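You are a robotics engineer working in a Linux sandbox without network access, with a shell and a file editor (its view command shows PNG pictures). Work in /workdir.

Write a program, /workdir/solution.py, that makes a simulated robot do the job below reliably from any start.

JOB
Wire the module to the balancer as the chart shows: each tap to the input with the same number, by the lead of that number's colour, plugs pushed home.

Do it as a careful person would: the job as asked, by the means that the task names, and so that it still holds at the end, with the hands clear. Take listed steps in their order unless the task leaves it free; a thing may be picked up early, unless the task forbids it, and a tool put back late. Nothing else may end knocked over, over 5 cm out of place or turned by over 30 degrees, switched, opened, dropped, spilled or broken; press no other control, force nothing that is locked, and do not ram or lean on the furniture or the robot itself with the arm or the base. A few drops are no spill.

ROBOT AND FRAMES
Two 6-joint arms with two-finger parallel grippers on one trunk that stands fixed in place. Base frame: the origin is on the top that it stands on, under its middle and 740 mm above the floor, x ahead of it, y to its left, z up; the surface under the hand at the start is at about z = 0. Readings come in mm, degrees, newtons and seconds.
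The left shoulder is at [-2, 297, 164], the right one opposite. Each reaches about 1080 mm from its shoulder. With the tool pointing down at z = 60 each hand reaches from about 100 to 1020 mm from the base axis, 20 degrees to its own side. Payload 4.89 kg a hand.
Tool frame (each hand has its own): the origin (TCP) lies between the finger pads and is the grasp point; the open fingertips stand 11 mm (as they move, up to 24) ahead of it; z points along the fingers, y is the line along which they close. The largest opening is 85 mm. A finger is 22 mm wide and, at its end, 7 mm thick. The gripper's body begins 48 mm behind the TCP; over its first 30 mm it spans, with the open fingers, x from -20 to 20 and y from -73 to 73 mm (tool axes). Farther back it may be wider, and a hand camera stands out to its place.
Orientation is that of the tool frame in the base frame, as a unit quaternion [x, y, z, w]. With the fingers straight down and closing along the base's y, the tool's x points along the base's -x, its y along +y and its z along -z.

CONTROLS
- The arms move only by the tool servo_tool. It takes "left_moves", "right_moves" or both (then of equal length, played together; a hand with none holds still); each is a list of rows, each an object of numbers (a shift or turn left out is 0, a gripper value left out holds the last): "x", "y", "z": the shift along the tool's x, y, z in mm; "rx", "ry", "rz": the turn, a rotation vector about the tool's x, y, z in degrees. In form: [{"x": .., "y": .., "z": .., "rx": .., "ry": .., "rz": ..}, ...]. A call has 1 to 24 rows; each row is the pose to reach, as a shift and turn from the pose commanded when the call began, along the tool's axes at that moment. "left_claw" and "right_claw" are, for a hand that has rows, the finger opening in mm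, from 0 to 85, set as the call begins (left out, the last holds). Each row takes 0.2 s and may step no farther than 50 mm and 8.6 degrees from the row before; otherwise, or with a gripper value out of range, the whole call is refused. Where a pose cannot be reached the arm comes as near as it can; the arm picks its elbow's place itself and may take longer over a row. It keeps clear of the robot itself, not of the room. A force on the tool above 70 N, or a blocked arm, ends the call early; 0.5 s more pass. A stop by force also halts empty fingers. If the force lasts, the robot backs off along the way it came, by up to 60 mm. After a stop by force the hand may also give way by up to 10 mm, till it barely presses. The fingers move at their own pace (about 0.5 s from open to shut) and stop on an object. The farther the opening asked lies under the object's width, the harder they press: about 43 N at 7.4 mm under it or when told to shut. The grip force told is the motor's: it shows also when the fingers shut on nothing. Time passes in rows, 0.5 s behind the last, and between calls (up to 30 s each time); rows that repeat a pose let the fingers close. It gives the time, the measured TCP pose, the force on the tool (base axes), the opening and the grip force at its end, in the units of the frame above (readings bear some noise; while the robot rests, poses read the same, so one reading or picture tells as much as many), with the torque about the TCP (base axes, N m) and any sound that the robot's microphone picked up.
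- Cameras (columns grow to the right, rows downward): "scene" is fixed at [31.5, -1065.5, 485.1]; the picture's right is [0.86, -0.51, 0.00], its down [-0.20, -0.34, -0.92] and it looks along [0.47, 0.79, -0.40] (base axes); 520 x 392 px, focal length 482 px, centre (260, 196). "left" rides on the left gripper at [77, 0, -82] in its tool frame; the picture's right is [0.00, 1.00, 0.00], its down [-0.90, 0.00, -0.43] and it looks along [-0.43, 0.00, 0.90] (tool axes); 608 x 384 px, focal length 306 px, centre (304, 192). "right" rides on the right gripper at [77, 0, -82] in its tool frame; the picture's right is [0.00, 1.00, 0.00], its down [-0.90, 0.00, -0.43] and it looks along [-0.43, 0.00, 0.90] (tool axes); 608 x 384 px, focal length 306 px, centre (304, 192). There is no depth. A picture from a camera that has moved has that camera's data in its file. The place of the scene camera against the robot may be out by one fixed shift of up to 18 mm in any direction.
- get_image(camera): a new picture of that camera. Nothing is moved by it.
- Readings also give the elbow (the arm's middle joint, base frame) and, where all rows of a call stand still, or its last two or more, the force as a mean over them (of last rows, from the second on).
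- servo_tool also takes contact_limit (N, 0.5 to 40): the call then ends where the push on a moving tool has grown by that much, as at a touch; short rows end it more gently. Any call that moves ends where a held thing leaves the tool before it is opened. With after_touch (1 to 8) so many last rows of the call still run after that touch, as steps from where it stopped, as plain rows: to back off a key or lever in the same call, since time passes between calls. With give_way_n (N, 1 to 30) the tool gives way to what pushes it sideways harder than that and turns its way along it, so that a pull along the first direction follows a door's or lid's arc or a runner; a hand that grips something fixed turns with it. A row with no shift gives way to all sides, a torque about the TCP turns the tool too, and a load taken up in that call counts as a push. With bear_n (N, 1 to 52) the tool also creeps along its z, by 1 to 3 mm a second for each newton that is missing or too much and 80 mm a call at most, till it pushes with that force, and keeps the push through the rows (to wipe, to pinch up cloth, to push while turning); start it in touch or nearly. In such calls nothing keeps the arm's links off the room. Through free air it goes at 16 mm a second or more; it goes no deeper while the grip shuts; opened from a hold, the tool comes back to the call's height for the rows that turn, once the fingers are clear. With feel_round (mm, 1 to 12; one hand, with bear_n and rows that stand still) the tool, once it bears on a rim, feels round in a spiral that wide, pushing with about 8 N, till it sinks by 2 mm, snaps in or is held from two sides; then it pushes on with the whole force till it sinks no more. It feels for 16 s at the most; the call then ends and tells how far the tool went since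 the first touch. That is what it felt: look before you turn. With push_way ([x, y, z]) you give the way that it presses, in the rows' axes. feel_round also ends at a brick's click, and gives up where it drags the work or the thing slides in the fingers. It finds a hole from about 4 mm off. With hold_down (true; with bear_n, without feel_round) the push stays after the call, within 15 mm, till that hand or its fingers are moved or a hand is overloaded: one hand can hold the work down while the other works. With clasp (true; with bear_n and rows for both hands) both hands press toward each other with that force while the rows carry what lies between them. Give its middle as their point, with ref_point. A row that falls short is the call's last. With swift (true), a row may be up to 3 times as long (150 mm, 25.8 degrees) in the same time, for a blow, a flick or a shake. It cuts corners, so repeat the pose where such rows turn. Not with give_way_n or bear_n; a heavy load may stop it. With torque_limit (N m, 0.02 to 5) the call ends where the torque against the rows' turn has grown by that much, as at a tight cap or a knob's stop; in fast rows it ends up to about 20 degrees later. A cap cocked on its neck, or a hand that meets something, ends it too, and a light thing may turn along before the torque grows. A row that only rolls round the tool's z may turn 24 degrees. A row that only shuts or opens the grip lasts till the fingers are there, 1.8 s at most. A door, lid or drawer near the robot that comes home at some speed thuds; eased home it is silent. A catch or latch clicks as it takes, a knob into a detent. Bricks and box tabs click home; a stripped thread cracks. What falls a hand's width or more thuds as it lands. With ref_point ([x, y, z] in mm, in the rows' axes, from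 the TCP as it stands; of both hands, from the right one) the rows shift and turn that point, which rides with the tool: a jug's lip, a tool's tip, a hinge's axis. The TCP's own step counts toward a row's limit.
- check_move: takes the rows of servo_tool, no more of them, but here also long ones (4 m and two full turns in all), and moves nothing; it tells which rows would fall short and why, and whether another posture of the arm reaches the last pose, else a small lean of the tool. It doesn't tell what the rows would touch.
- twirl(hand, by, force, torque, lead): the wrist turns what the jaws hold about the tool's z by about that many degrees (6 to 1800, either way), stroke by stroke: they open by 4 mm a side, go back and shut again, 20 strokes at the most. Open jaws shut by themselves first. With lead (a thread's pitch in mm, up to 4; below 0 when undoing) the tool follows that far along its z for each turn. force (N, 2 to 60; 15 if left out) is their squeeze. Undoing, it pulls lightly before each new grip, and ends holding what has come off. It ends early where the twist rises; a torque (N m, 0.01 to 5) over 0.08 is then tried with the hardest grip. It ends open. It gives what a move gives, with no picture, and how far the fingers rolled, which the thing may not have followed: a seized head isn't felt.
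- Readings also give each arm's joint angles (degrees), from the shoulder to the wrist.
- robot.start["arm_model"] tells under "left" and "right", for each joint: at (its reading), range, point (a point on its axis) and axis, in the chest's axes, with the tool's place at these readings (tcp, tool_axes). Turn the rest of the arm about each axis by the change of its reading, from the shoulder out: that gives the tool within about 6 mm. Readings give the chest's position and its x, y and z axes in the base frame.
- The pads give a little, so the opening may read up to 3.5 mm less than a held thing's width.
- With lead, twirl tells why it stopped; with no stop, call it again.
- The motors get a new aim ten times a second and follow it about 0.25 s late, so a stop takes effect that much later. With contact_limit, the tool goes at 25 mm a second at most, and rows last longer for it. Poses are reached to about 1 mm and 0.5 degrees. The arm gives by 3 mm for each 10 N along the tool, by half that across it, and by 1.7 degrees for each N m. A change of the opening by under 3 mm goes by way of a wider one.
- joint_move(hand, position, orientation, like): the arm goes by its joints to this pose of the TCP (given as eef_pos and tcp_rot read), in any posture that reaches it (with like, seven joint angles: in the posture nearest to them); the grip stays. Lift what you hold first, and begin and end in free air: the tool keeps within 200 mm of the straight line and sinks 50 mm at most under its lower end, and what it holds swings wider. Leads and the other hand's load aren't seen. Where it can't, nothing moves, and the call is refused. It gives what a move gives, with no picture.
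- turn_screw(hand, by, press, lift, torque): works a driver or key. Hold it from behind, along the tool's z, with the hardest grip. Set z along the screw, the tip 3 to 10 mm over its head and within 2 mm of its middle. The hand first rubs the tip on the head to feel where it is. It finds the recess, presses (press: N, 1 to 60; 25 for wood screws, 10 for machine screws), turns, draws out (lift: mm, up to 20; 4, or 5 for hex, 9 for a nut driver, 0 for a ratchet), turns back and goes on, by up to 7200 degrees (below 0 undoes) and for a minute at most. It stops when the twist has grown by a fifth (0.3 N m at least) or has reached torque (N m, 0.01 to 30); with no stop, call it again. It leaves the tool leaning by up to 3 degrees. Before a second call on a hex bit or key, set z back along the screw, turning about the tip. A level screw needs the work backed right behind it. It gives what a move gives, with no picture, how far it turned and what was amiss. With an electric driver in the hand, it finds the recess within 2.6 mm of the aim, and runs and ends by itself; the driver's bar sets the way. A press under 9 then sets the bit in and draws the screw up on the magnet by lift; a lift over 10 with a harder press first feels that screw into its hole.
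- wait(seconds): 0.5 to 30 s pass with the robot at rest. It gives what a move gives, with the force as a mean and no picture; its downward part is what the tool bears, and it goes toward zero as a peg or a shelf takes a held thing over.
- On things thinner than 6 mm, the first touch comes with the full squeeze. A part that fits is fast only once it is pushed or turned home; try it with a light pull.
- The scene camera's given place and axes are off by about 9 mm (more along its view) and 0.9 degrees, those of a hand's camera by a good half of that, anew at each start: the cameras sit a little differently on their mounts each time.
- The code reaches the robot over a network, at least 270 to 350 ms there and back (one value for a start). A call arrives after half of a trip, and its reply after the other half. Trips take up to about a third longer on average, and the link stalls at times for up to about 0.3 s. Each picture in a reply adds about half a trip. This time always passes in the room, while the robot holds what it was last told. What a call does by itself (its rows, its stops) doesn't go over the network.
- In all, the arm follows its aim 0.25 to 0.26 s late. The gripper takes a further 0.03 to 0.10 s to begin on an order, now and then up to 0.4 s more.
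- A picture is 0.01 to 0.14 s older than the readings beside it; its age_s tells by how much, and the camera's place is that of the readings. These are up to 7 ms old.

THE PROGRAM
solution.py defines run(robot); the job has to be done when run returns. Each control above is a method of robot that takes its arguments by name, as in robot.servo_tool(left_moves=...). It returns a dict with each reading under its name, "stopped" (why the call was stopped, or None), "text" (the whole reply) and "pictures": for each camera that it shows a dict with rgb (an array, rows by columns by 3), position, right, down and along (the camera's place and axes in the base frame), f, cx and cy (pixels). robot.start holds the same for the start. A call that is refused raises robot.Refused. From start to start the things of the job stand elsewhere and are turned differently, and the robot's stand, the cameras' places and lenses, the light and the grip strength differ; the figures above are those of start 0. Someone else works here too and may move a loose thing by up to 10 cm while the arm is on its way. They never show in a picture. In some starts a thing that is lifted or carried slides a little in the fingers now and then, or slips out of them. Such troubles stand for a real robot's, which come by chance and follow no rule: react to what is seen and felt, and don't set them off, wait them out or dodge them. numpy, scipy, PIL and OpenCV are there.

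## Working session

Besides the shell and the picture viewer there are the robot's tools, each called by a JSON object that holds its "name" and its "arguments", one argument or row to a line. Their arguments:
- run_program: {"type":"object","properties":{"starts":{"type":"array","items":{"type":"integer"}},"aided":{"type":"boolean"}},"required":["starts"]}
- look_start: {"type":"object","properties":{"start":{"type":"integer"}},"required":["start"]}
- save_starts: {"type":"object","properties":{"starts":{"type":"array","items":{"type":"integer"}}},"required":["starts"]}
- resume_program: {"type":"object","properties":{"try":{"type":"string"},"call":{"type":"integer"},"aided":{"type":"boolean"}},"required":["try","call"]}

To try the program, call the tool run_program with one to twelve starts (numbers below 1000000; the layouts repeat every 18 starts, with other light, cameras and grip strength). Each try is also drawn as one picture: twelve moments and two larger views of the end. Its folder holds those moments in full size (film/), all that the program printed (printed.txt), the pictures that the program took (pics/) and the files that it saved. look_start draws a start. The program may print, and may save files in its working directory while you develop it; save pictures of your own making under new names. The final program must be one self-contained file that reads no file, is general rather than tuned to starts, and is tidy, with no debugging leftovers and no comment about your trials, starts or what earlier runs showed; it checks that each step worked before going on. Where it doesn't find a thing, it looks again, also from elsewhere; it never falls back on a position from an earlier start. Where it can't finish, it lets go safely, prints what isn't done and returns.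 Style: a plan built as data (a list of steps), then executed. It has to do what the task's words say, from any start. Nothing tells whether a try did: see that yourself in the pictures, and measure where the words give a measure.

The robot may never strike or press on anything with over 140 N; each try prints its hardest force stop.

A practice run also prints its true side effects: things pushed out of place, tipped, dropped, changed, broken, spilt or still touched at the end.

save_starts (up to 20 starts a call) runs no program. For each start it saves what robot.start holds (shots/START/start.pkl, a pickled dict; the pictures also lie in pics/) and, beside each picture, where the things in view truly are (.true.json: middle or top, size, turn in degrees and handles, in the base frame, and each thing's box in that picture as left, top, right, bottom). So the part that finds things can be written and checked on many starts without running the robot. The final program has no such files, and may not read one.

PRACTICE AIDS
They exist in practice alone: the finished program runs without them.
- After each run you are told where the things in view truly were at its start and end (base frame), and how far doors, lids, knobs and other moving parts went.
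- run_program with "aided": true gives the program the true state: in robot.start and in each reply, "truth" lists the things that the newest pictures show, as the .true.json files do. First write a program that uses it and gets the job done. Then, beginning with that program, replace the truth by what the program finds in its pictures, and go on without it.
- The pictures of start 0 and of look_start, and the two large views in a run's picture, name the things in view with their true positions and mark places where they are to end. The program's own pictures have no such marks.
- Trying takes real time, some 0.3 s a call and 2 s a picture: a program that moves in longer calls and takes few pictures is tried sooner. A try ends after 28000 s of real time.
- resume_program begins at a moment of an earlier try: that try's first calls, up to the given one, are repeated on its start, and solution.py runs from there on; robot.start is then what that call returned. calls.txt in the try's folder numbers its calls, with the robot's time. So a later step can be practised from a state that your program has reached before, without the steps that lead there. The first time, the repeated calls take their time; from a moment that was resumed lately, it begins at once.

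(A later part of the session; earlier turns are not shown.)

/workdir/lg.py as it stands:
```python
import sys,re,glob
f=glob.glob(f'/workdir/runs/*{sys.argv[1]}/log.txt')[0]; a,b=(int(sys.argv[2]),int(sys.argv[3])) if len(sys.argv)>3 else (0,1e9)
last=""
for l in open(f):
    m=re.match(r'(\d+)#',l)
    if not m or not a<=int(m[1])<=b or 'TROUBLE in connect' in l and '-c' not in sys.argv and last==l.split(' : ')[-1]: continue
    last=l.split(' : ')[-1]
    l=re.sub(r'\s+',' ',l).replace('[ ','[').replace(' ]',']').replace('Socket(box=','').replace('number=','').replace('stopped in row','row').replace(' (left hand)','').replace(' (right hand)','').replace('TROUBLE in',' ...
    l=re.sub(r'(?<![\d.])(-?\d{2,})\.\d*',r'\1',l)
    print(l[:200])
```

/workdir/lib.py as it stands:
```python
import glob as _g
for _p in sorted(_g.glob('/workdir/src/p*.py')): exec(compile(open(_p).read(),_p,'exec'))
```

View /workdir/v/a.png

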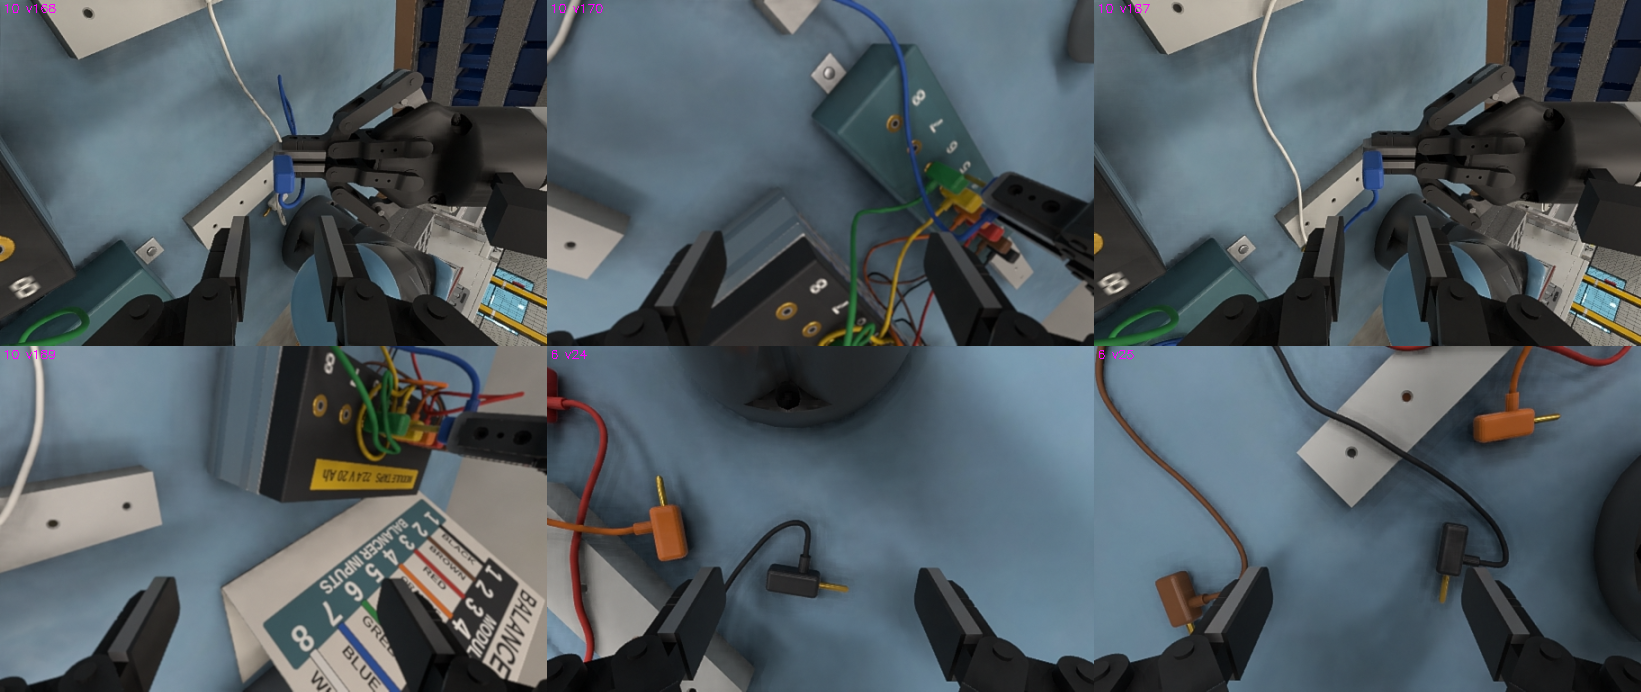

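```bash
cd /workdir
cp -r src src_v10; cat src/p5_bench.py
```

```text
# ---------------------------------------------------------------- the bench

CHART_WIDTH, CHART_LEAN, STRIPE_PITCH = 423.0, 30.0, 49.0
LABEL_BEHIND, LABEL_SIZE = 45.0, (23.0, 200.0)
Socket = namedtuple("Socket", "box number")


def on_floor(place):
    return pose([place[0], place[1], 0], turn(UP, np.degrees(place[2])))


def hands_for(point):
    """Both hands, first the one that is better placed to work at this point."""
    return sorted(HANDS, key=lambda hand: abs(distance(point[:2], SHOULDER[:2] * [1, -SIDE[hand]]) - 470))


class Bench:
    """What stands on the bench, and the pictures that tell of it."""

    def __init__(self, rig):
        self.rig = rig
        self.rows, self.tables, self.chart, self.plugged = {}, {}, None, {}
        unexplored = [Box(pose([450, 0, 60]), [500, 1400, 130]), Box(pose([800, 0, 120]), [300, 1000, 260])]
        rig.furnish(unexplored, unexplored)

    def look(self, hand, T=None):
        if T is not None:
            self.rig.travel(hand, T)
        view = self.rig.picture(hand)
        if self.tables:
            plugs = [Box(self.seated(socket), [18, 17, 32], (colour,)) for socket, colour in self.plugged.items()]
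            interpret(view, self.things() + plugs, self.tables[hand])
        return view

    def try_looks(self, hand, poses):
        """Pictures from those of the poses that the hand can get to."""
        views = []
        for T in poses:
            try:
                views.append(self.look(hand, T))
            except Trouble:
                continue
        return views

    def sockets(self, name):
        return socket_places(self.rows[name], SOCKET_TOP[name])

    def seated(self, socket, yaw=0.0, row=None):
        """The pose of a plug that is home in this socket; at yaw 0 its boot points to the other box."""
        row = self.rows[socket.box] if row is None else row
        yaw += np.degrees(row[2]) + 180 * (socket.box == "balancer")
        return pose(socket_places(row, SOCKET_TOP[socket.box])[socket.number] + UP * BODY[2], turn(UP, yaw) @ DOWN)

    def boot_has_room(self, socket, yaw):
        tip = carry(self.seated(socket, yaw), [24, 0, 0])
        return all(distance(tip, self.seated(other)[:3, 3]) > 17 for other in self.plugged)

    def strips(self):
        base = on_floor(self.rows["balancer"])
        return [Box(base @ pose([x, y, 12]), [42, 168, 24]) for x in (-15, 205) for y in (-280, 280)]

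    def holes(self):
        return np.vstack([carry(strip.T, [[0, y, 12] for y in (-63, -21, 21, 63)]) for strip in self.strips()])

    def things(self):
        """Boxes for all that stands on the bench."""
        module, base = on_floor(self.rows["module"]), on_floor(self.rows["balancer"])
        things = [Box(module @ pose([14, 0, 50]), [102, 256, 100], ("black", "yellow", "blue", "white")),
                  Box(base @ pose([-5, 0, 27.5]), [80, 278, 55], ("white",))]
        things += self.strips() + [Box(base @ pose([2, y, 2]), [22, 22, 5], ("white", "black")) for y in (-153, 153)]
        things += [Box(base @ pose([590, 0, 30]), [90, 2000, 60], COLOURS),
                   Box(base @ pose([200, 800, 0]), [2000, 80, 2], COLOURS)]
        if self.chart is not None:
            things += [Box(self.board() @ pose([0, 150, -20]), [CHART_WIDTH + 6, 306, 44], COLOURS),
                       Box(self.chart @ pose([110, 0, 5]), [190, CHART_WIDTH + 10, 10], COLOURS)]
        return things

    def board(self):
        """The chart's face: x to the reader's right, y up the board, from the middle of its lower edge."""
        return self.chart @ pose(axes=turn([0, 1, 0], CHART_LEAN) @ frame([-1, 0, 0], np.array([0.0, -1.0, 0.0])))

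    def furnish(self):
        module, base = on_floor(self.rows["module"]), on_floor(self.rows["balancer"])
        solids = self.things() + [Box(base @ pose([200, 885, 500]), [3000, 200, 1400])]
        if self.chart is None:
            solids.append(Box(base @ pose([430, 0, 130]), [280, 600, 260]))
        self.rig.furnish(solids, [Box(base, [3000, 3000, 100]), Box(base @ pose([95, 0, 0]), [290, 760, 140]),
                                  Box(base @ pose([50, 0, 0]), [200, 300, 240]),
                                  Box(module @ pose([-20, 0, 0]), [190, 290, 310])])

    def side_looks(self, side):
        x, y = self.rows["balancer"][:2]
        return [looking(np.array([x + dx, y + side * 290, 390]), lean) for dx, lean in ((70, 0), (260, 8))]

    def find_boxes(self):
        """Find both rows of sockets and calibrate the cameras on them."""
        rig, views = self.rig, []
        rig.travel("left", PARKING["left"][0])
        for eye in ([420, -20, 590], [380, -160, 520], [380, 120, 520]):
            views += self.try_looks("right", [looking(np.array(eye, float))])
            self.rows = {name: find_row(views, name) for name in SOCKET_TOP}
            if all(row is not None for row in self.rows.values()):
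                break
        else:
            raise Trouble("the module and the balancer were not found")
        self.furnish()
        middle = np.append((self.rows["module"][:2] + self.rows["balancer"][:2]) / 2, 0)
        for hand in HANDS[::-1]:
            side = SIDE[hand]
            poses = [looking(middle + [0, side * 110, 290], 18, -side * 90), looking(middle + [50, 0, 390]),
                     looking(middle + [0, -side * 70, 290], 22, side * 90), looking(middle + [-90, 0, 270], 25)]
            rig.park(OTHER[hand], poses)
            views += self.try_looks(hand, poses + self.side_looks(side))
        guesses = [{name: row + [dx, dy, 0] for name, row in self.rows.items()}
                   for dx, dy in ((0, 0), (0, -14), (0, 14), (-12, 0), (12, 0))]
        mounts, self.rows, share = max((calibrate(views, rows) for rows in guesses), key=lambda result: result[2])
        if share < 0.85:
            raise Trouble("the cameras could not be calibrated")
        rig.adopt(mounts)
        for hand in HANDS:
            rig.mat[hand] = np.median([view.mat for view in views if view.hand == hand], axis=0)
            self.tables[hand] = paint_table(rig.mat[hand])
        self.furnish()

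    def row_seen(self, view, box):
        """The row of sockets as the rings in this picture place it, or None if they are not near where they were."""
        row, places = self.rows[box], rings_on_level(view, SOCKET_TOP[box])[1]
        apart = np.linalg.norm(places[:, None] - self.sockets(box), axis=2)
        near = apart.min(axis=1) < 7
        if not near.any():
            return None
        return least_squares(lambda new: np.append((socket_places(new, SOCKET_TOP[box])[apart.argmin(axis=1)[near]] - places[near]),
                                                   20 * (new[2] - row[2])), row, loss="soft_l1", f_scale=0.4).x

    def label_seen(self, view):
        """The module's row of sockets as its yellow label in this picture places it, or None."""
        image = (view.rgb + 1.0) * MAT_PAINT / view.mat
        yellow = (image[..., 1] > 1.8 * image[..., 2]) & (image[..., 0] > 0.7) & (image[..., 0] < 1.45 * image[..., 1])
        yellow = cv2.morphologyEx(yellow.astype(np.uint8), cv2.MORPH_CLOSE, np.ones((9, 9), np.uint8))

        def best_fit(row, reach, cell):
            span = np.arange(-reach, reach + 1.0, cell)
            grid = carry(on_floor(row), np.dstack(np.meshgrid(span, span, SOCKET_TOP["module"])))
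            pixels = view.project(grid + on_floor(row)[:3, 0] * LABEL_BEHIND)
            shown = (view.sample(yellow, pixels) * view.inside(pixels)).astype(np.float32)
            size = tuple(int(length / cell) | 1 for length in LABEL_SIZE)
            cover = cv2.blur(cv2.blur(shown, size, borderType=cv2.BORDER_CONSTANT), (3, 3))
            return cover.max(), *grid.reshape(-1, 3)[cover.argmax(), :2], row[2]

        row = self.rows["module"]
        for yaws, reach, cell in ((range(-36, 37, 3), 240, 3), (np.arange(-2, 2.1, 0.5), 115, 1)):
            cover, *row = max(best_fit(np.add(row, [0, 0, np.radians(yaw)]), reach, cell) for yaw in yaws)
        return np.array(row) if cover > 0.85 else None

    def find_module_again(self):
        """Look whether the module has been moved, and take note of where it is."""
        x, y = self.rows["module"][:2]
        free = [hand for hand in hands_for([x, y]) if hand not in self.rig.loads]
        for hand, (ahead, aside, lean) in itertools.product(free, ((50, 0, 0), (40, 110, 0), (110, 190, -8))):
            for view in self.try_looks(hand, [looking(np.array([x + ahead, y + SIDE[hand] * aside, 430]), lean)]):
                row = self.label_seen(view)
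                if row is not None:
                    if np.abs((row - self.rows["module"]) * [1, 1, 100]).max() > 4:
                        self.rows["module"] = row
                        self.keep_to_rings([view])
                    return

    def keep_to_rings(self, views):
        """Place the module anew by its rings.  False if the pictures show none where they were."""
        rows = [row for row in (self.row_seen(view, "module") for view in views) if row is not None]
        if rows:
            self.rows["module"] = rows[0]
        self.furnish()
        return bool(rows)

    def follow_module(self, views):
        if not self.keep_to_rings(views):
            self.find_module_again()

    def free_places(self, views, colour, here, load, hand, shunned):
        """Bare spots on the mat, not far from here, with room round them for the hands; the best first."""
        x, y = self.rows["balancer"][:2]
        grid = np.mgrid[-140:340:4, -640:640:4, 3:4].reshape(3, 120, 320).transpose(1, 2, 0) + [x, y, 0]
        others = [k for name, k in PAINT_INDEX.items() if name != colour]
        seen = np.array([view.sees(grid) for view in views])
        covered = [view.sample(cv2.blur(view.shares[..., others].sum(axis=2, dtype=np.uint8), (3, 3)), view.project(grid)) > 150
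                   for view in views]
        bare = seen.any(axis=0) & ~(seen & covered).any(axis=0)
        room = np.min([solid.gap(grid) * (1 if solid.corners()[:, 2].max() < 30 else 0.55) for solid in self.rig.solids], axis=0)
        merit = np.minimum(4 * ndimage.distance_transform_edt(bare), 45) + np.minimum(1.5 * room, 80)
        merit -= 0.06 * np.linalg.norm(grid - here, axis=2) + np.maximum(170 - np.abs(grid[..., 1] - y), 0)
        for place in shunned:
            merit -= 0.6 * np.maximum(60 - np.linalg.norm(grid - place, axis=2), 0)
        if load.anchor is not None:
            merit -= np.maximum(np.linalg.norm(grid - load.anchor, axis=2) - LEASH + 50, 0)
        for h in HANDS:
            reach = np.linalg.norm(grid[..., :2] - SHOULDER[:2] * [1, -SIDE[h]], axis=2)
            merit -= (200 if h == hand else 40) * (reach < 280) + (200 if h == hand else 10) * (reach > 780)
        for _ in range(12):
            place = grid.reshape(-1, 3)[merit.argmax()]
            merit[np.linalg.norm(grid - place, axis=2) < 45] = -np.inf
            yield place

    def chart_place(self, view):
        """The pose of the middle of the chart's lower edge, from the corners of its white margin, or None."""
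        image = (view.rgb + 1.0) * MAT_PAINT / view.mat
        plain = (np.abs(image[..., 0] / image[..., 2] - 1.02) < 0.14) & (image.sum(axis=2) > 2.4)
        plain = cv2.morphologyEx(plain.astype(np.uint8), cv2.MORPH_OPEN, np.ones((13, 13), np.uint8))
        places = view.on_level(np.argwhere(plain)[:, ::-1].astype(float), 0)
        ahead = places[:, :2] - self.rows["balancer"][:2]
        places = places[(ahead[:, 0] > 255) & (np.abs(ahead[:, 1]) < 420) & view.sees(places, -3)]
        if len(places) == 0:
            return None
        left, right = (places[np.argmin(places[:, 0] + k * places[:, 1])] for k in (-0.5, 0.5))
        if abs(distance(left, right) - CHART_WIDTH) > 14:
            return None
        return on_floor([*(left + right)[:2] / 2, np.arctan2(right[0] - left[0], left[1] - right[1])])

    def read_chart(self):
        """Find the chart and give the colours of its stripes, number 1 first."""
        x, y = self.rows["balancer"][:2]
        hand = "left" if y > 0 else "right"
        for shift, lean in (([200, 0, 480], 34), ([230, 60, 430], 34), ([230, -60, 430], 34), ([140, 0, 520], 38)):
            for view in self.try_looks(hand, [looking(np.add([x, y, 0.0], shift), lean)]):
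                self.chart = self.chart_place(view)
                if self.chart is None:
                    continue
                stripes = [[[(k - 3.5) * STRIPE_PITCH, up, 0] for up in range(122, 196, 4)] for k in range(8)]
                rgb = view.sample(view.rgb, view.project(carry(self.board(), np.array(stripes))))
                likely = paint_likelihoods(self.tables[hand], rgb)[..., :8] + 1e-9
                shares = (likely / likely.sum(axis=2, keepdims=True)).mean(axis=1)
                numbers, colours = linear_sum_assignment(-shares)
                if np.sort(shares[numbers, colours])[1] > 0.35:
                    self.furnish()
                    return [COLOURS[k] for k in colours]
        raise Trouble("the chart could not be read")

    def spots(self, views, colour, least=1):
        """Places where the pictures show a lump of this colour as thick as a plug, the surest first."""
        maps, lines = [], []
        for view in views:
            scale = view.f / max(view.eye[2] - 20, 100) * -view.T[2, 2]
            blurred = cv2.GaussianBlur(evidence(view, colour), (0, 0), 3.6 * scale)
            peaks = (blurred > 0.1) & (blurred == ndimage.maximum_filter(blurred, int(14 * scale) | 1))
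            pixels = np.argwhere(peaks)[np.argsort(-blurred[peaks])[:12], ::-1].astype(float)
            maps.append(blurred)
            lines += [view.on_level(pixels[:, None], np.arange(7.0, 125, 4)[:, None])]
        points = np.concatenate(lines)
        seen = np.array([view.sees(points, 8) for view in views])
        values = np.array([view.sample(blurred, view.project(points)) for view, blurred in zip(views, maps)])
        gaps = np.min([points[..., 2]] + [thing.gap(points) for thing in self.rig.solids], axis=0)
        scores = (values * seen).sum(axis=0) / (seen.sum(axis=0) + 0.4) - 0.001 * points[..., 2]
        scores[(gaps < 3) | (gaps > 36) | (seen.sum(axis=0) < min(len(views) - 1, least))] = -1
        scores[np.hypot(points[..., 0] - SHOULDER[0], np.abs(points[..., 1]) + SHOULDER[1]) < 84] = -1
        found = []
        for k in np.argsort(-scores.max(axis=1)):
            point, score = points[k, scores[k].argmax()], scores[k].max()
            if score > 0.12 and all(distance(point, other) > 26 for other, _ in found):
                found.append((point, score))
        return found

    def standing_spots(self, views, colour):
        """Places where the pictures show a plug of this colour that stands in a hole of a strip."""
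        found, maps = [], [cv2.blur(evidence(view, colour), (5, 5)) for view in views]
        for point in self.holes() + UP * BODY[2]:
            back = point + UP * BODY[2]
            showing = [view for view, own in zip(views, maps) if view.sees(back) and view.sample(own, view.project(back)) > -0.2]
            if showing:
                poses = np.array([pose(point, turn(UP, yaw) @ DOWN) for yaw in range(0, 360, 20)])
                score, ideal = np.sum([Patch(view, colour, point).score(poses, 1.1) for view in showing], axis=0)
                if (score / (ideal + 100)).max() > 0.28:
                    found.append(point)
        return found

    def near_look(self, hand, point, wish, reach=185.0):
        """A picture of the point from near by; wish rates the directions of sight."""
        rig = self.rig
        leans = [np.eye(3)] + [turn(axis, by) for axis in ([1, 0, 0], [0, 1, 0]) for by in (-42, -22, 22, 42)]
        sights = [CAMERA_IN_TOOL[:3, :3] @ unit([x, y, 1]) for x in (-0.55, 0, 0.55) for y in (-0.35, 0.02)]
        axes = np.array([turn(UP, yaw) @ lean @ DOWN for yaw in range(0, 360, 45) for lean in leans])
        ways = np.concatenate([axes @ sight for sight in sights])
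        poses = np.tile(np.eye(4), (len(ways), 1, 1))
        poses[:, :3, :3] = np.tile(axes, (len(sights), 1, 1))
        poses[:, :3, 3] = point - reach * ways - poses[:, :3, :3] @ CAMERA_IN_TOOL[:3, 3]
        merit = wish(ways) - 0.08 * np.abs(solve_arm(hand, poses)[0] - solve_arm(hand, rig.aim[hand])[0]).max(axis=1)
        for offset in ([0, 0, 0], [12, 0, 0], [-12, 0, 0], [0, 12, 0], [0, -12, 0]):
            merit -= 9 * np.any([thing.hit(point + offset, -ways)[0] < reach for thing in self.things()], axis=0)
        other = rig.standing(OTHER[hand]) if OTHER[hand] in rig.loads else None
        headroom = rig.headroom(hand, poses, 85)
        usable = (rig.gap(hand, poses, 85, 20, other) > 0) & (headroom > -25) & (ways[:, 2] < -0.2)
        for k in [k for k in np.argsort(-merit - 1.5 * np.minimum(headroom, 0)) if usable[k]][:4]:
            try:
                rig.travel(hand, poses[k], 85)
                return self.look(hand)
            except Trouble:
                continue
        raise Trouble(f"the {hand} hand cannot get a look")

    def close_look(self, point, earlier):
        """A picture of the point from a side that the earlier pictures lack."""
        def wish(ways):
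            slant = np.degrees(np.arccos(-ways[:, 2]))
            apart = [np.degrees(np.arccos(np.clip(ways @ unit(point - view.eye), -1, 1))) for view in earlier]
            return np.minimum(np.min(apart, axis=0), 52) - np.maximum(slant - 40, 0) if earlier else -np.abs(slant - 22)

        hand = earlier[-1].hand if earlier else hands_for(point)[0]
        for hand, reach in itertools.product((hand, OTHER[hand]), (185.0, 240.0)):
            try:
                return self.near_look(hand, point, wish, reach)
            except Trouble:
                continue
        raise Trouble("no hand can get a close look")
```

```bash
cd /workdir; cat fake.py; cat dv.py; cat e13.py
```

```text
"""offline harness: real planning code, stubbed vision, kinematic fake robot.  python3 fake.py SEED.."""
import sys, pickle, time, os, glob, lib
from lib import *
import dv
np.set_printoptions(precision=0, suppress=True, linewidth=200)
FITS = pickle.load(open('/workdir/fits.pkl', 'rb'))
if not os.path.exists('/workdir/layouts.pkl'):
    L = {}
    for s in sorted({o['s'] for o in FITS}):
        d = dv.load(f'runs/010_start{s}/data.pkl'); b = dv.bench_of(d); L[s] = dict(rows=b.rows, chart=b.chart)
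    pickle.dump(L, open('/workdir/layouts.pkl', 'wb'))
LAY = pickle.load(open('/workdir/layouts.pkl', 'rb'))
VERB = '-v' in sys.argv; sys.argv = [a for a in sys.argv if a != '-v']
class World:
    class Refused(Exception): pass
    def __init__(w, seed):
        r = w.r = np.random.default_rng(seed); s = sorted(LAY)[seed % 8]; L = LAY[s]; old = L['rows']['balancer']
        d = np.zeros(3) if seed < 8 else np.array([r.choice([225, 275]) - old[0], r.uniform(-200, 200) - old[1], 0])
        w.rows = {k: v + d for k, v in L['rows'].items()}; w.chart = shifted(L['chart'], d); w.plugs = []; w.t = 0; w.notes = []
        xb, yc = w.rows['balancer'][:2]
        for k, c in enumerate(COLOURS):
            P = [dict(colour=c, T=shifted(o['T'], d), pts=o['pts'] + d, own=o['own']) for o in FITS if o['s'] == s and o['key'][0] == c][:2]
            while len(P) < 2:
                x = xb + (210 if P and P[0]['T'][0, 3] < xb + 100 else -30)
                P.append(dict(colour=c)); w.lay(P[-1], np.array([x + (50 if x > xb else -40), yc + (1 if k < 4 else -1) * r.uniform(230, 330), 0]))
            for p in P: p.update(hand=None, socket=None)
            P[0]['mate'], P[1]['mate'] = P[1], P[0]; w.plugs += P
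        w.at = {'left': pose([560, 20, 360], DOWN), 'right': pose([451, -435, 356], DOWN)}; w.cmd = dict(w.at); w.width = {h: 85. for h in HANDS}; w.start = w.reply()
    def lay(w, p, place, yaw=None):
        r = w.r; yaw = r.uniform(0, 360) if yaw is None else yaw
        p['T'] = T = pose(place * [1, 1, 0] + UP * 7, turn(UP, yaw) @ turn([1, 0, 0], r.choice([90, -90])))
        p['pts'] = np.array([carry(T, [x, y, 8 + z]) for x in range(10, 60, 2) for y in (-1, 1) for z in (-1, 1)]); p['own'] = np.ones(len(p['pts']), bool)
    def note(w, *a):
        w.notes.append(a[0]); print(f'{w.t:.0f}', *a)
    def reply(w, text='', stopped=None):
        d = dict(text=text, stopped=stopped, t=w.t)
        for h in HANDS: d.update({h + '_tcp_rot': Rotation.from_matrix(w.at[h][:3, :3]).as_quat(), h + '_eef_pos': w.at[h][:3, 3].copy(), h + '_grip_width': w.width[h], h + '_wrist_force': [0, 0, 0]})
        return d
    def claw(w, h, to):
        held = [p for p in w.plugs if p['hand'] == h]
        if to == 45.5 and w.want is not None and not held:
            p, kind = w.want; w.want = None; p.update(hand=h, kind=kind, socket=None, grip=inverse(w.at[h]) @ p['T']); w.width[h] = 50; return
        if to > 0:
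            for p in held:
                p['hand'] = None
                if p['socket'] is None:
                    if p['kind'] == 'ends': continue
                    if p['T'][2, 3] > 30 and p['kind'] != 'lead': w.note('DROP', p['colour'], p['T'][:3, 3])
                    w.lay(p, p['T'][:3, 3], np.degrees(np.arctan2(p['T'][1, 0], p['T'][0, 0])))
            w.width[h] = to; return
        if held: return
        w.width[h] = 0
        if w.want is not None:
            p, kind = w.want; w.want = None
            if w.r.random() < w.miss: return
            p.update(hand=h, kind=kind, socket=None, grip=Hold(h, kind, w.at[h], p['T'], None).grip); w.width[h] = dict(top=12.8, pin=3.9, body=13, lead=3)[kind]
    want, miss = None, 0.04
    def servo_tool(w, contact_limit=None, swift=False, **k):
        text, stopped = '', None; start = dict(w.cmd); w.t += 0.9
        hands = [h for h in HANDS if h + '_moves' in k]; assert len(hands) == 1; h = hands[0]; rows = k[h + '_moves']; assert 1 <= len(rows) <= 24
        if h + '_claw' in k: w.claw(h, k[h + '_claw'])
        last = start[h]; P = []
        for row in rows:
            T = start[h] @ small_pose(np.array(list(row.values())))
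            if distance(T[:3, 3], last[:3, 3]) > (150 if swift else 50) or angle_between(T, last) > (25.8 if swift else 8.6): w.note('REFUSED'); raise w.Refused('step')
            P.append(T); last = T
        own = posture(h, P, w.width[h]); other = posture(OTHER[h], w.at[OTHER[h]], w.width[OTHER[h]])
        ag, sg, rg = arms_gap(own, other), self_gap(own), room_gap(own, JOB.rig.solids, 0)
        for n, T in enumerate(P):
            if ag[n] < -8 or sg[n] < -8 or own.slack[n] < -20:
                w.note('SHORT', h, T[:3, 3], ag[n].round(), sg[n].round(), own.slack[n].round(), STACK[-3:]); text += f'{h} hand out of reach\n'; break
            if rg[n] < -4: w.note('COLLIDE', h, T[:3, 3], rg[n].round(), STACK[-3:])
            w.t += max(0.2, distance(T[:3, 3], w.at[h][:3, 3]) / 25 if contact_limit else 0)
            for p in w.plugs:
                if p['hand'] == h:
                    p['T'] = T @ p['grip']; m = p['mate']; far = distance(p['T'][:3, 3], m['T'][:3, 3])
                    for key in [Socket(b, n) for b in SOCKET_TOP for n in range(8)]:
                        e = p['T'][:3, 3] - JOB.bench.seated(key)[:3, 3]
                        if np.hypot(*e[:2]) < 2 and e[2] < 0 and T[2, 3] < w.at[h][2, 3]:
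                            T = shifted(T, -UP * e[2]); p['T'] = T @ p['grip']; p['socket'] = key; text += 'heard: snap\n'; stopped = 'limit'
                    if far > 345 and m['socket'] is None and m['T'][2, 2] > -0.9:
                        w.lay(m, p['T'][:3, 3] + unit(m['T'][:3, 3] - p['T'][:3, 3]) * 345)
                    elif far > 375: w.note('TAUT', p['colour'], round(far), STACK[-3:])
                elif p['socket'] and w.width[h] == 0:
                    e = carry(T, UP * TIP) - carry(p['T'], -UP * 16)
                    if np.hypot(*e[:2]) < 5 and e[2] < 0: T = shifted(T, -UP * e[2]); stopped = 'limit'
            w.at[h] = T
            if stopped: break
        w.cmd[h] = w.at[h]
        return w.reply(text, stopped)
class FakeView(View):
    def __getstate__(v): return {}
    def __init__(v, hand, rig):
        v.hand, v.f, v.middle = hand, 306, np.array([304, 192.]); v.rgb = BLANK[..., :3]; v.shares = BLANK; v.known_depth = FAR; v.told = rig.at[hand] @ CAMERA_IN_TOOL; v.correct(np.eye(4), np.zeros(3))
BLANK, FAR = np.zeros((384, 608, 10), np.uint8), np.full((384, 608), np.inf, np.float32)
def look(b, hand, T=None):
    if T is not None: b.rig.travel(hand, T)
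    W.t += 0.6; W.pics += 1; return FakeView(hand, b.rig)
World.pics = 0; Bench.look = look
lib.find_row = lambda views, name: W.rows[name].copy()
lib.calibrate = lambda views, rows: ({h: (np.eye(4), np.zeros(3)) for h in HANDS}, rows, 0.1)
FakeView.mat = np.ones(3); lib.paint_table = lambda m: 1
def read_chart(b): b.chart = W.chart; b.furnish(); return list(COLOURS)
Bench.read_chart = read_chart
Bench.row_seen = lambda b, v, box: W.rows[box].copy(); Bench.label_seen = lambda b, v: W.rows['module'].copy()
def seen(views, c): return [p for p in W.plugs if p['colour'] == c and any(v.sees(p['T'][:3, 3]) for v in views)]
Bench.spots = lambda b, views, c, least=1: [(p['T'][:3, 3] + 1.5, 0.5) for p in seen(views, c)]
Bench.standing_spots = lambda b, views, c: [h for h in b.holes() + UP * 16 for p in seen(views, c) if distance(h, p['T'][:3, 3]) < 4]
def nearest(c, point): return min((p for p in W.plugs if p['colour'] == c), key=lambda p: distance(p['T'][:3, 3], point))
lib.fit_plug = lambda views, c, point, things, strips, holes: Fit(nearest(c, point)['T'], 0.8, 0.1)
def fit_held(views, c, tool, grip, kind):
    p = nearest(c, tool[:3, 3]); return inverse(tool) @ p['T'], 0.7
lib.fit_held = fit_held
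lib.clutter = lambda views, T, c, reach: (nearest(c, T[:3, 3])['pts'], nearest(c, T[:3, 3])['own'])
STACK = []
def traced(cls, name, show=None):
    f = getattr(cls, name)
    def g(self, *a):
        STACK.append(name)
        if VERB and show: print(f'{W.t:.0f}', name, *show(self, *a))
        if name == 'seize': W.target = nearest(a[2], a[1][:3, 3]); W.kinds.append(a[0].kind)
        if name == 'shut': W.want = (W.target, a[1])
        t = time.process_time()
        try: return f(self, *a)
        except Trouble as e:
            if name in ('hand_over', 'insert', 'tow', 'press'): pickle.dump((JOB, a), open(f'/workdir/v/fail_{SEED}_{W.t:.0f}_{name}.pkl', 'wb'))
            raise
        finally:
            if name in ('park', 'travel') and time.process_time() - t > 2.5:
                r = JOB.rig; print(f'{W.t:.0f} slow', STACK[-3:], a[0], round(time.process_time() - t), [(r.aim[h][:3, 3], (r.aim[h][:3, 2] * 10)) for h in HANDS]); pickle.dump((JOB, a), open(f'/workdir/v/fail_{SEED}_{W.t:.0f}_{name}.pkl', 'wb'))
            STACK.pop(); CPU[name] = CPU.get(name, 0) + time.process_time() - t
    setattr(cls, name, g)
for n in ('shut', 'receive', 'inspect', 'press', 'approach', 'withdraw', 'meetings'): traced(Handler, n)
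traced(Handler, 'push_in', lambda s, home: (int(heading(home)), int(s.hold.winding(s.rig.at[s.hold.hand])[0])))
for n in ('park', 'travel'): traced(Rig, n)
traced(Job, 'choose'); traced(Job, 'study'); traced(Job, 'connect', lambda s, l, *a: ('====', l.colour)); traced(Job, 'free', lambda s, l, *a: ('====', l.colour))
traced(Handler, 'seize', lambda s, g, T, c, co, a: (g.kind, g.hand, round(g.merit, 1), T[:3, 3], a)); traced(Handler, 'hand_over', lambda *a: ()); traced(Handler, 'insert', lambda s, k: (k,)); traced(Handler, 'put_down', lambda s, p, o: (p,)); traced(Handler, 'give_up', lambda *a: ()); traced(Handler, 'tow', lambda *a: ())
_travel = Rig.travel
def parts(rig, hand, P, opening, other):
    own = posture(hand, P, opening); return np.array([room_gap(own, rig.solids, 8), self_gap(own), arms_gap(own, other), own.slack])
def travel(rig, hand, goal, claw=None):
    try: return _travel(rig, hand, goal, claw)
    except NoWay:
        if rig.loads and STACK[-1:] != ['inspect'] and (VERB or 0):
            o = rig.standing(OTHER[hand]); op = rig.opening[hand]; L = rig.loads.get(hand)
            P = [rig.aim[hand]] + straight(rig.aim[hand], goal, 20); G = parts(rig, hand, P, op, o)
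            print('   noway', hand, STACK[-2:], 'from', rig.aim[hand][:3, 3], rig.aim[hand][:3, 2] * 10, 'to', goal[:3, 3], goal[:3, 2] * 10, 'other', rig.aim[OTHER[hand]][:3, 3], 'gaps start', G[:, 0], 'goal', G[:, -1], 'min', G.min(1), 'leash', L and L.anchor is not None and (round(distance(L.anchor, goal[:3, 3])), round(L.leash)))
        raise
Rig.travel = travel
_init = Job.__init__
def init(j, robot):
    global JOB
    JOB = j; _init(j, robot)
Job.__init__ = init
if __name__ == '__main__':
  from collections import Counter
  for seed in map(int, sys.argv[1:]):
    SEED = seed
    W = World(seed); W.kinds = []; CPU = {}; t = time.process_time(); print('--- seed', seed, W.rows['balancer'][:2])
    run(W)
    ok = sum(p['socket'] is not None and COLOURS[p['socket'].number] == p['colour'] for p in W.plugs)
    print(f'seed {seed}: ok {ok} t {W.t:.0f} pics {W.pics} cpu {time.process_time() - t:.0f}', dict(Counter(W.kinds)), dict(Counter(W.notes)), {k: round(v) for k, v in CPU.items() if v > 4})
from lib import *
import pickle
def load(path):
    d=pickle.load(open(path,'rb')); vs=[]
    for x in d['views']:
        v=View.__new__(View); v.__dict__.update(x); vs.append(v)
        if 'png' in x: v.rgb=cv2.imdecode(x['png'],1)
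    for h in HANDS:
        m=[np.median(v.rgb[:240:4,::4],axis=(0,1)) for v in vs[:13] if v.hand==h]
        for v in vs:
            if v.hand==h and not hasattr(v,'mat'): v.mat=np.median(m,axis=0)
    d['views']=vs; return d
def sheet(ims,out,cols,sc=1,labels=None):
    ims=[cv2.resize(np.ascontiguousarray(i),None,fx=sc,fy=sc,interpolation=cv2.INTER_CUBIC if sc>1 else cv2.INTER_AREA) for i in ims]
    H=max(i.shape[0] for i in ims);W=max(i.shape[1] for i in ims)
    rows=(len(ims)+cols-1)//cols
    M=np.zeros((rows*H,cols*W,3),np.uint8)
    for k,i in enumerate(ims):
        if i.ndim==2: i=np.dstack([i]*3)
        i=i.copy()
        if labels: cv2.putText(i,str(labels[k]),(3,12),0,0.4,(255,0,255),1)
        M[k//cols*H:k//cols*H+i.shape[0],k%cols*W:k%cols*W+i.shape[1]]=i
    cv2.imwrite(out,M[...,::-1])
def ortho(v,x0,x1,y0,y1,z,res=1.0,grid=50):
    xs=np.arange(x1,x0,-res); ys=np.arange(y1,y0,-res)
    X,Y=np.meshgrid(xs,ys,indexing='ij')
    p=v.project(np.dstack([X,Y,np.full_like(X,z)])).astype(np.float32)
    im=cv2.remap(v.rgb,p[...,0],p[...,1],cv2.INTER_CUBIC)
    if grid:
        for x in range(int(np.ceil(x0/grid))*grid,int(x1),grid):
            r=int((x1-x)/res); im[min(r,len(xs)-1),::4]=(255,0,0); cv2.putText(im,str(x),(0,r),0,0.35,(255,255,0),1)
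        for y in range(int(np.ceil(y0/grid))*grid,int(y1),grid):
            c=int((y1-y)/res); im[::4,min(c,len(ys)-1)]=(255,0,0); cv2.putText(im,str(y),(c,im.shape[0]-3),0,0.35,(255,255,0),1)
    return im
def draw_box(im,v,b,col=(255,0,255),sc=1):
    c=b.corners()
    for i in range(8):
        for j in range(i+1,8):
            if bin(i^j).count('1')==1:
                P=c[i]+np.linspace(0,1,12)[:,None]*(c[j]-c[i]); P=P[v.depth(P)>20]
                if len(P)>1: cv2.polylines(im,[np.round(((v.project(P)+.5)*sc-.5)*16).astype(np.int32)],False,col,1,cv2.LINE_AA,4)
import json,glob
def truth(s):
    out=[]
    for f in sorted(glob.glob(f'/workdir/shots/{s%18}/pics/*.true.json')):
        t=json.load(open(f)); t=t if isinstance(t,list) else t['things']
        for x in t:
            if 'plug' in x['name'] and not any(distance(x['centre'],o['centre'])<3 for o in out): out.append(x)
    return out
def scatter(sets,xr,yr,size=600,step=(.1,.1)):
    im=np.full((size,size,3),235,np.uint8)
    fx=lambda x:((x-xr[0])/(xr[1]-xr[0])*(size-1)); fy=lambda y:((yr[1]-y)/(yr[1]-yr[0])*(size-1))
    for x in np.arange(np.ceil(xr[0]/step[0])*step[0],xr[1],step[0]): im[:,int(fx(x))]=200; cv2.putText(im,f'{x:.2g}' if abs(x)>1e-6 else '0',(int(fx(x)),size-3),0,.35,(0,0,0))
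    for y in np.arange(np.ceil(yr[0]/step[1])*step[1],yr[1],step[1]): im[int(fy(y))]=200; cv2.putText(im,f'{y:.2g}' if abs(y)>1e-6 else '0',(0,int(fy(y))),0,.35,(0,0,0))
    for x,y,c in sets:
        X=np.clip(fx(x),0,size-2).astype(int);Y=np.clip(fy(y),0,size-2).astype(int)
        for a in (0,1):
            for b in (0,1): im[Y+a,X+b]=c
    return im
PAINT=dict(black=(0,0,0),brown=(120,70,30),red=(230,0,0),orange=(255,130,0),yellow=(220,220,0),green=(0,170,0),blue=(0,0,255),white=(255,0,255),gold=(0,230,230),mat=(130,160,190),teal=(0,110,110),grey=(140,140,140))

def bare_rig():
    rig=Rig.__new__(Rig); rig.solids,rig.loose,rig.aside,rig.loads,rig.mat=[],[],{},{},{}; rig.random=np.random.default_rng(0)
    rig.at={h:PARKING[h][0] for h in HANDS}; rig.aim=dict(rig.at); rig.opening={h:85 for h in HANDS}; return rig
def bench_of(d):
    b=Bench(bare_rig()); b.rows=d['rows']; b.chart=d.get('chart'); b.furnish(); V=d['views']
    for h in HANDS:
        b.tables[h]=paint_table(np.median(np.vstack([v.rgb[:240:4,::4].reshape(-1,3) for v in V[:13] if v.hand==h]),axis=0))
    b.see=lambda vs:[(interpret(v,b.things(),b.tables[v.hand]),v)[1] for v in vs]
    v=b.see([v for v in V if v.tag=='chart'][:1])
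    if v and b.chart is None:
        b.try_looks=lambda h,P:v
        try: b.order=b.read_chart()
        except Trouble as t: b.order=t
    return b
def groups(d):
    G={}
    for v in d['views']:
        if isinstance(v.tag,tuple): G.setdefault(v.tag[:2],[]).append(v)
    return G
def crop(v,im,P,mm=45,size=180):
    c=v.project(P); s=size/(2*mm*v.f/v.depth(P)); M=np.array([[s,0,size/2-s*c[0]],[0,s,size/2-s*c[1]]])
    return cv2.warpAffine(im,M,(size,size),flags=cv2.INTER_CUBIC),M
def show(v):
    pal=np.array([PAINT[k] for k in PAINTS]+[(200,200,200)],float)
    return np.clip(v.shares/255.@pal+(1-v.shares.sum(2,keepdims=True)/255.)*255,0,255).astype(np.uint8)
np.set_printoptions(precision=2,suppress=True,linewidth=200)

def from_png(f,hand):
    j=json.load(open(f[:-3]+'json')); j['rgb']=cv2.imread(f)[...,::-1].copy()
    class R: at={h:np.eye(4) for h in HANDS}; opening={h:0 for h in HANDS}; mount={h:(np.eye(4),np.zeros(3)) for h in HANDS}; mat={}
    return View(hand,j,R)
def draw_plug(v,T,P=None,mm=40,size=150,im=None):
    im,M=crop(v,v.rgb if im is None else im,T[:3,3] if P is None else P,mm,size); im=im.copy()
    px=lambda Q:np.round((v.project(carry(T,np.array(Q,float)))@M[:,:2].T+M[:,2])*16).astype(np.int32)
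    c=Box(np.eye(4),2*BODY).corners(); eye=carry(inverse(T),v.eye); hid=int(np.argmin(c@np.sign(eye)))
    for i in range(8):
        for j in range(i+1,8):
            if bin(i^j).count('1')==1 and hid not in(i,j): cv2.polylines(im,[px([c[i],c[j]])],False,(255,0,255),1,cv2.LINE_AA,4)
    cv2.polylines(im,[px([[0,0,16],[0,0,34]])],False,(0,255,255),1,cv2.LINE_AA,4); cv2.polylines(im,[px([[7.5,0,8],[20,0,8]])],False,(0,255,0),1,cv2.LINE_AA,4)
    return im

class Run:
        import os
        s.path=path if os.path.exists(path) else glob.glob(f'/workdir/runs/*{path}')[0]; d=pickle.load(open(s.path+'/bench.pkl','rb')); s.d=d
        rig=bare_rig(); rig.mat=d['mat']; rig.mount=d['mounts']; s.rig=rig
        b=s.b=Bench(rig); b.rows=d['rows']; b.chart=d['chart']; b.furnish(); b.tables={h:paint_table(m) for h,m in d['mat'].items()}
        s.fits=[]
        if os.path.exists(s.path+'/fits.pkl'):
          with open(s.path+'/fits.pkl','rb') as f:
            while True:
                try: s.fits.append(pickle.load(f))
                except EOFError: break
    def view(s,n,see=True):
        x=pickle.load(open(f'{s.path}/view{n:03d}.pkl','rb')); v=View.__new__(View); v.__dict__.update(x); v.rgb=cv2.imdecode(x['png'],1); v.n=n
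        v.correct(*s.rig.mount[v.hand]); v.mat=s.rig.mat[v.hand]
        if 'rows' in x and x['rows']: s.b.rows=x['rows']
        if see: interpret(v,s.b.things(),s.b.tables[v.hand])
        return v

import os
START = int((re.search(r'start_?(\d+)', os.getcwd()) or [0, 0])[1])
KNOWN = {1:[('green',(393,-326,17))], 2:[('yellow',(228,-470,10))], 3:[('yellow',(225,-250,12))], 5:[('white',(177,-262,12))], 8:[('black',(515,317,20))], 9:[('blue',(509,-425,13))], 12:[('green',(447,-1,15))]}
LIMIT = 3000
def true_plug(colour, c):
    tr = STATE['truth']; tr = tr if isinstance(tr, list) else tr.get('things', [])
    P = [np.array(x['centre'], float) for x in tr if x['name'].startswith(colour + ' plug') and distance(x['centre'], c) < 60]
    return P[0] if P else np.full(3, np.nan)
_up2 = Handler.comes_up
def comes_up(self, way, limit):
    if limit < 10: return _up2(self, way, limit)
    rig, h, bench = self.rig, self.hold.hand, STATE['job'].bench
    v = bench.look(h); start = rig.aim[h]; p0 = rig.at[h][:3, 3]; t0 = true_plug(self.colour, self.plug()[:3, 3])
    log('    mounted', self.hold.kind, 'F', rig.force[h], 'w', rig.opening[h], 'slant', np.degrees(np.arccos(-start[2, 2])), 'true', t0, 'view', v.n)
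    rec = []; held = set(); free = False
    def note(tag=''):
        t = true_plug(self.colour, self.plug()[:3, 3])
        rec.append('%s%.0fN:%.1f/%.1f' % (tag, np.linalg.norm(rig.force[h]), (rig.at[h][:3, 3] - p0) @ way, (t - t0) @ way))
    for k in range(30):
        f = np.linalg.norm(rig.force[h]); goal = shifted(rig.aim[h], way * (4 if f < 8 else 2))
        aim = rig.aim[h]; rig.play({h: [goal] * 3})
        if rig.stopped or not self.holds(): note('X'); break
        rig.aim[h] = goal; note(); f = np.linalg.norm(rig.force[h])
        if f > 58: break
        if f < 5 and (rig.at[h][:3, 3] - p0) @ way > 45: free = True; break
        level = int(f > 17) + int(f > 28) + int(f > 40)
        if level and level not in held and (START // 18) % 2 == 0:
            held.add(level); rig.play({h: [goal] * 24}); rig.aim[h] = goal; note('H')
            if rig.stopped or not self.holds(): break
    log('    pull', self.hold.kind, way, *rec, 'w', rig.opening[h])
    if self.holds() and not free:
        for _ in range(3):
            f = np.linalg.norm(rig.force[h])
            if f > 6: self.nudge(-way * f / 3)
        log('    slack', (rig.at[h][:3, 3] - p0), 'view', bench.look(h).n)
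    return free
class Freed(Exception): pass
if START % 18 in KNOWN:
    MOST_TUGS = 99
    TUGS = ((0, 0, 0), (0, 0, 90), (0, 0, 0), (1, 0, 0), (0, 1, 0), (0, 0, 90), (0, -1, 0), (-1, 0, 0), (2, 0, 0), (0, 2, 0), (0, 0, 90), (0, -2, 0), (-2, 0, 0))
    Handler.comes_up = comes_up
    _lay = Job.lay_down
    def lay_down(self, lead, origin):
        _lay(self, lead, origin)
        if not lead.pinched and STATE.get('freeing'): raise Freed
    Job.lay_down = lay_down
    _free = Job.free
    def free(self, *a):
        STATE['freeing'] = True
        try: return _free(self, *a)
        finally: STATE['freeing'] = False
    Job.free = free
    _cands = Job.candidates
    def candidates(self, lead, views):
        c = _cands(self, lead, views); return sorted(c, key=lambda f: distance(f.point, STATE['p']) > 75)
    Job.candidates = candidates
    def _run(robot):
        job = STATE['job'] = Job(robot)
        job.find_boxes(); job.read_chart()
        for colour, p in KNOWN[START % 18]:
            n = [l.colour for l in job.leads].index(colour); job.leads[n].hints = [np.array(p, float)]
            STATE['p'] = p
            try: job.execute(Step('wire lead', Job.wire, (n + 1, True), 30)); log('RESULT', colour, 'NOT freed')
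            except Freed: log('RESULT', colour, 'FREED')
        job.retire()
```

```bash
cd /workdir; for s in 6 7 10 11 15 17; do echo "== $s"; grep "PRINT" runs/033_start$s/log.txt | sed 's/#[0-9]* PRINT wire lead//' | cut -c1-70 | tr '\n' '|'; echo; grep -E "^[0-9#]+ seize" runs/033_start$s/log.txt | awk '{print $3}' | sort | uniq -c | tr '\n' ' '; echo; done; python3 lg.py 033_start15 100 575 | cut -c1-175 | head -90
```

```text
== 6
268 3: the fingers met something on the way in|410 3: the fingers met something on the way in|437 3: the fingers met something on the way in|466 3: the fingers met something on the way in|482 3: its plug cannot be taken where it lies|514 2: the plug slipped in the left hand|1810 7: the fingers shut to 0.1 mm|2625#1407 PRINT All eight leads are wired.|
      1 body       8 lead      13 pin       7 top 
== 7
76 4: the left hand was stopped on its way|1543 6: the plug slipped in the left hand|1579 6: the fingers met something on the way in|2596 3: the fingers met something on the way in|2627 3: the fingers met something on the way in|2674 3: the left hand was stopped on its way|2726 3: the fingers met something on the way in|2748 3: its plug cannot be taken where it lies|3001#1472 PRINT dev time limit|
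      9 lead      12 pin       8 top 
== 10
583 2: the plug could not be handed over|815 1: the fingers met something on the way in|853 1: the fingers met something on the way in|1575 7: the fingers shut to 0.3 mm|3004#1489 PRINT dev time limit|
      2 body       6 lead      14 pin       6 top 
== 11
1600 5: the plug slipped in the left hand|
      2 lead       7 pin       3 top 
== 15
139 4: the fingers met something on the way in|170 4: the fingers met something on the way in|315 4: the fingers met something on the way in|431 4: the fingers met something on the way in|487 4: the left hand was stopped on its way|763 1: the plug slipped in the left hand|1856 7: the plug slipped in the left hand|1893 7: the fingers met something on the way in|2378 8: the fingers shut to 0.0 mm|3001#1432 PRINT dev time limit|
      6 body       1 ends      13 lead       1 length      17 pin       5 top 
== 17

      3 lead       8 pin       3 top 
102#55 . l [274 15 86] F [0.4, -2.0, 1.2] w 12 heard: snap row 8: LIMIT 
102#55 pushed 0.0 snap 1 F 1.2 boot 12 winding -98 view 
105#57 locate ===== orange [module] stuck None pinched False 
110#61 study [210 277 7.] 
121#68 fit orange [23, 24, 25] [208 281 6.] q 0.83 lead 0.05 pin z 0.04 boot z 0.06 root 11 te [0.2 -1.1 0.6] 
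121#68 connect 
121#68 seize pin right merit -6.52 open 11 slant 12 wound 84 3 anchor [274 16 71] 
136#75 . r [210 254 34] F [-0.9, 0.6, 1.7] w 10 row 5: LIMIT 
139#77 !! seize : the fingers met something on the way in 
139#77 PRINT wire lead 4: the fingers met something on the way in 
139#77 locate ===== orange [module] stuck None pinched False 
146#82 study [210 277 7.] 
160#90 fit orange [28, 29, 30] [208 282 5.9] q 0.81 lead 0.08 pin z 0.02 boot z 0.05 root 11 te [0.2 -1.2 0.9] 
160#90 connect 
160#90 seize pin right merit -1.58 open 11 slant 0.87 wound -9 96 anchor [274 16 71] 
168#93 . r [215 256 35] F [-0.6, -0.4, 1.9] w 10 row 4: LIMIT 
170#95 !! seize : the fingers met something on the way in 
170#95 PRINT wire lead 4: the fingers met something on the way in 
170#95 locate ===== orange [module] stuck None pinched False 
179#100 study [209 280 7.] 
194#108 fit orange [33, 34, 35] [208 284 5.8] q 0.81 lead 0.1 pin z 0.02 boot z 0.06 root 11 te [0.4 -1.4 1.1] 
194#108 connect 
194#108 seize body right merit -7.78 open 25 slant 3.33 wound 56 27 anchor [274 16 71] 
206#114 lift 
208#115 put_down [362 256 3.] 
227#119 locate ===== orange [module] stuck None pinched False 
235#124 study [362 256 7.] 
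245#131 fit orange [38, 39, 40] [358 252 6.4] q 0.84 lead 0.06 pin z 0.03 boot z 0.14 root 70 te [0.1 -0.6 0.3] 
245#131 connect 
245#131 seize body left merit -8.2 open 25 slant 8.24 wound -53 66 anchor [274 16 71] 
256#136 lift 
258#137 put_down [354 180 3.] 
277#141 locate ===== orange [module] stuck None pinched False 
282#145 study [354 180 7.] 
293#152 fit orange [43, 44, 45] [351 179 5.7] q 0.84 lead 0.07 pin z 0.03 boot z 0.01 root 67 te [-0.6 -0.5 1.] 
293#152 connect 
293#152 seize pin right merit -2.14 open 17 slant 12 wound -64 76 anchor [274 16 71] 
313#160 . r [327 191 34] F [0.3, -0.1, 1.6] w 16 row 4: LIMIT 
315#162 !! seize : the fingers met something on the way in 
315#162 PRINT wire lead 4: the fingers met something on the way in 
315#162 locate ===== orange [module] stuck None pinched False 
324#168 study [346 179 7.] 
333#174 fit orange [48, 49, 50] [351 179 5.9] q 0.85 lead 0.15 pin z 0.04 boot z -0.01 root 67 te [-0.7 -0.4 0.7] 
333#174 connect 
333#174 seize body left merit -6.01 open 25 slant 0.78 wound -65 78 anchor [274 16 71] 
347#180 lift 
349#181 put_down [134 148 3.] 
376#185 locate ===== orange [module] stuck None pinched False 
381#189 study [134 148 7.] 
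409#200 fit orange [53, 54, 55] [126 155 6.3] q 0.81 lead 0.07 pin z 0.02 boot z 0.11 root 117 te [-0.1 -1.1 0.5] 
409#200 connect 
409#200 seize pin left merit 1.96 open 11 slant 0.0 wound -56 59 anchor [274 16 71] 
428#206 . l [109 131 28] F [0.1, -0.8, 2.1] w 10 row 5: LIMIT 
431#208 !! seize : the fingers met something on the way in 
431#208 PRINT wire lead 4: the fingers met something on the way in 
431#208 locate ===== orange [module] stuck None pinched False 
436#212 study [121 159 7.] 
457#221 fit orange [58, 59, 60] [123 164 6.3] q 0.8 lead 0.06 pin z 0.01 boot z 0.11 root 113 te [-0. -1. 0.6] 
457#221 connect 
457#221 seize pin left merit 2.03 open 11 slant 0.0 wound -26 38 anchor [274 16 71] 
479#228 . l [110 137 27] F [-0.4, 0.0, 4.4] w 10 row 1: LIMIT 
480#229 lift 
482#230 hand_over 
487#231 . l [113 134 126] F [0.4, 0.2, 0.2] w 0.0 row 3: the held thing left the tool 
487#231 !! hand_over : the left hand was stopped on its way 
487#231 PRINT wire lead 4: the left hand was stopped on its way 
487#231 give_up 
489#233 locate ===== red [module, balancer] stuck None pinched False 
494#237 study [222 225 7.] 
511#245 fit red [63, 64, 65] [225 229 15] q 0.93 lead 0.06 pin z 0.24 boot z 0.04 root -0.1 te [0.8 -1.1 -0.3] 
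511#245 locate ===== brown [module, balancer] stuck None pinched False 
520#250 study [496 413 7.] 
530#257 fit brown [68, 69, 70] [499 415 5.9] q 0.75 lead 0.08 pin z 0.02 boot z 0.01 root 50 te [-0.3 -1.6 0.9] 
530#257 connect 
530#257 seize pin left merit 2.79 open 17 slant 0.0 wound 1 -34  
544#264 lift 
546#265 hand_over 
557#266 receive [369 239 138] 
561#269 held brown pin [71, 72] q 0.75 tip [0.5 0.6 0.3] deg 2.32 te [0.5 0.2 -0.4] 
574#278 insert balancer, 1) 
```

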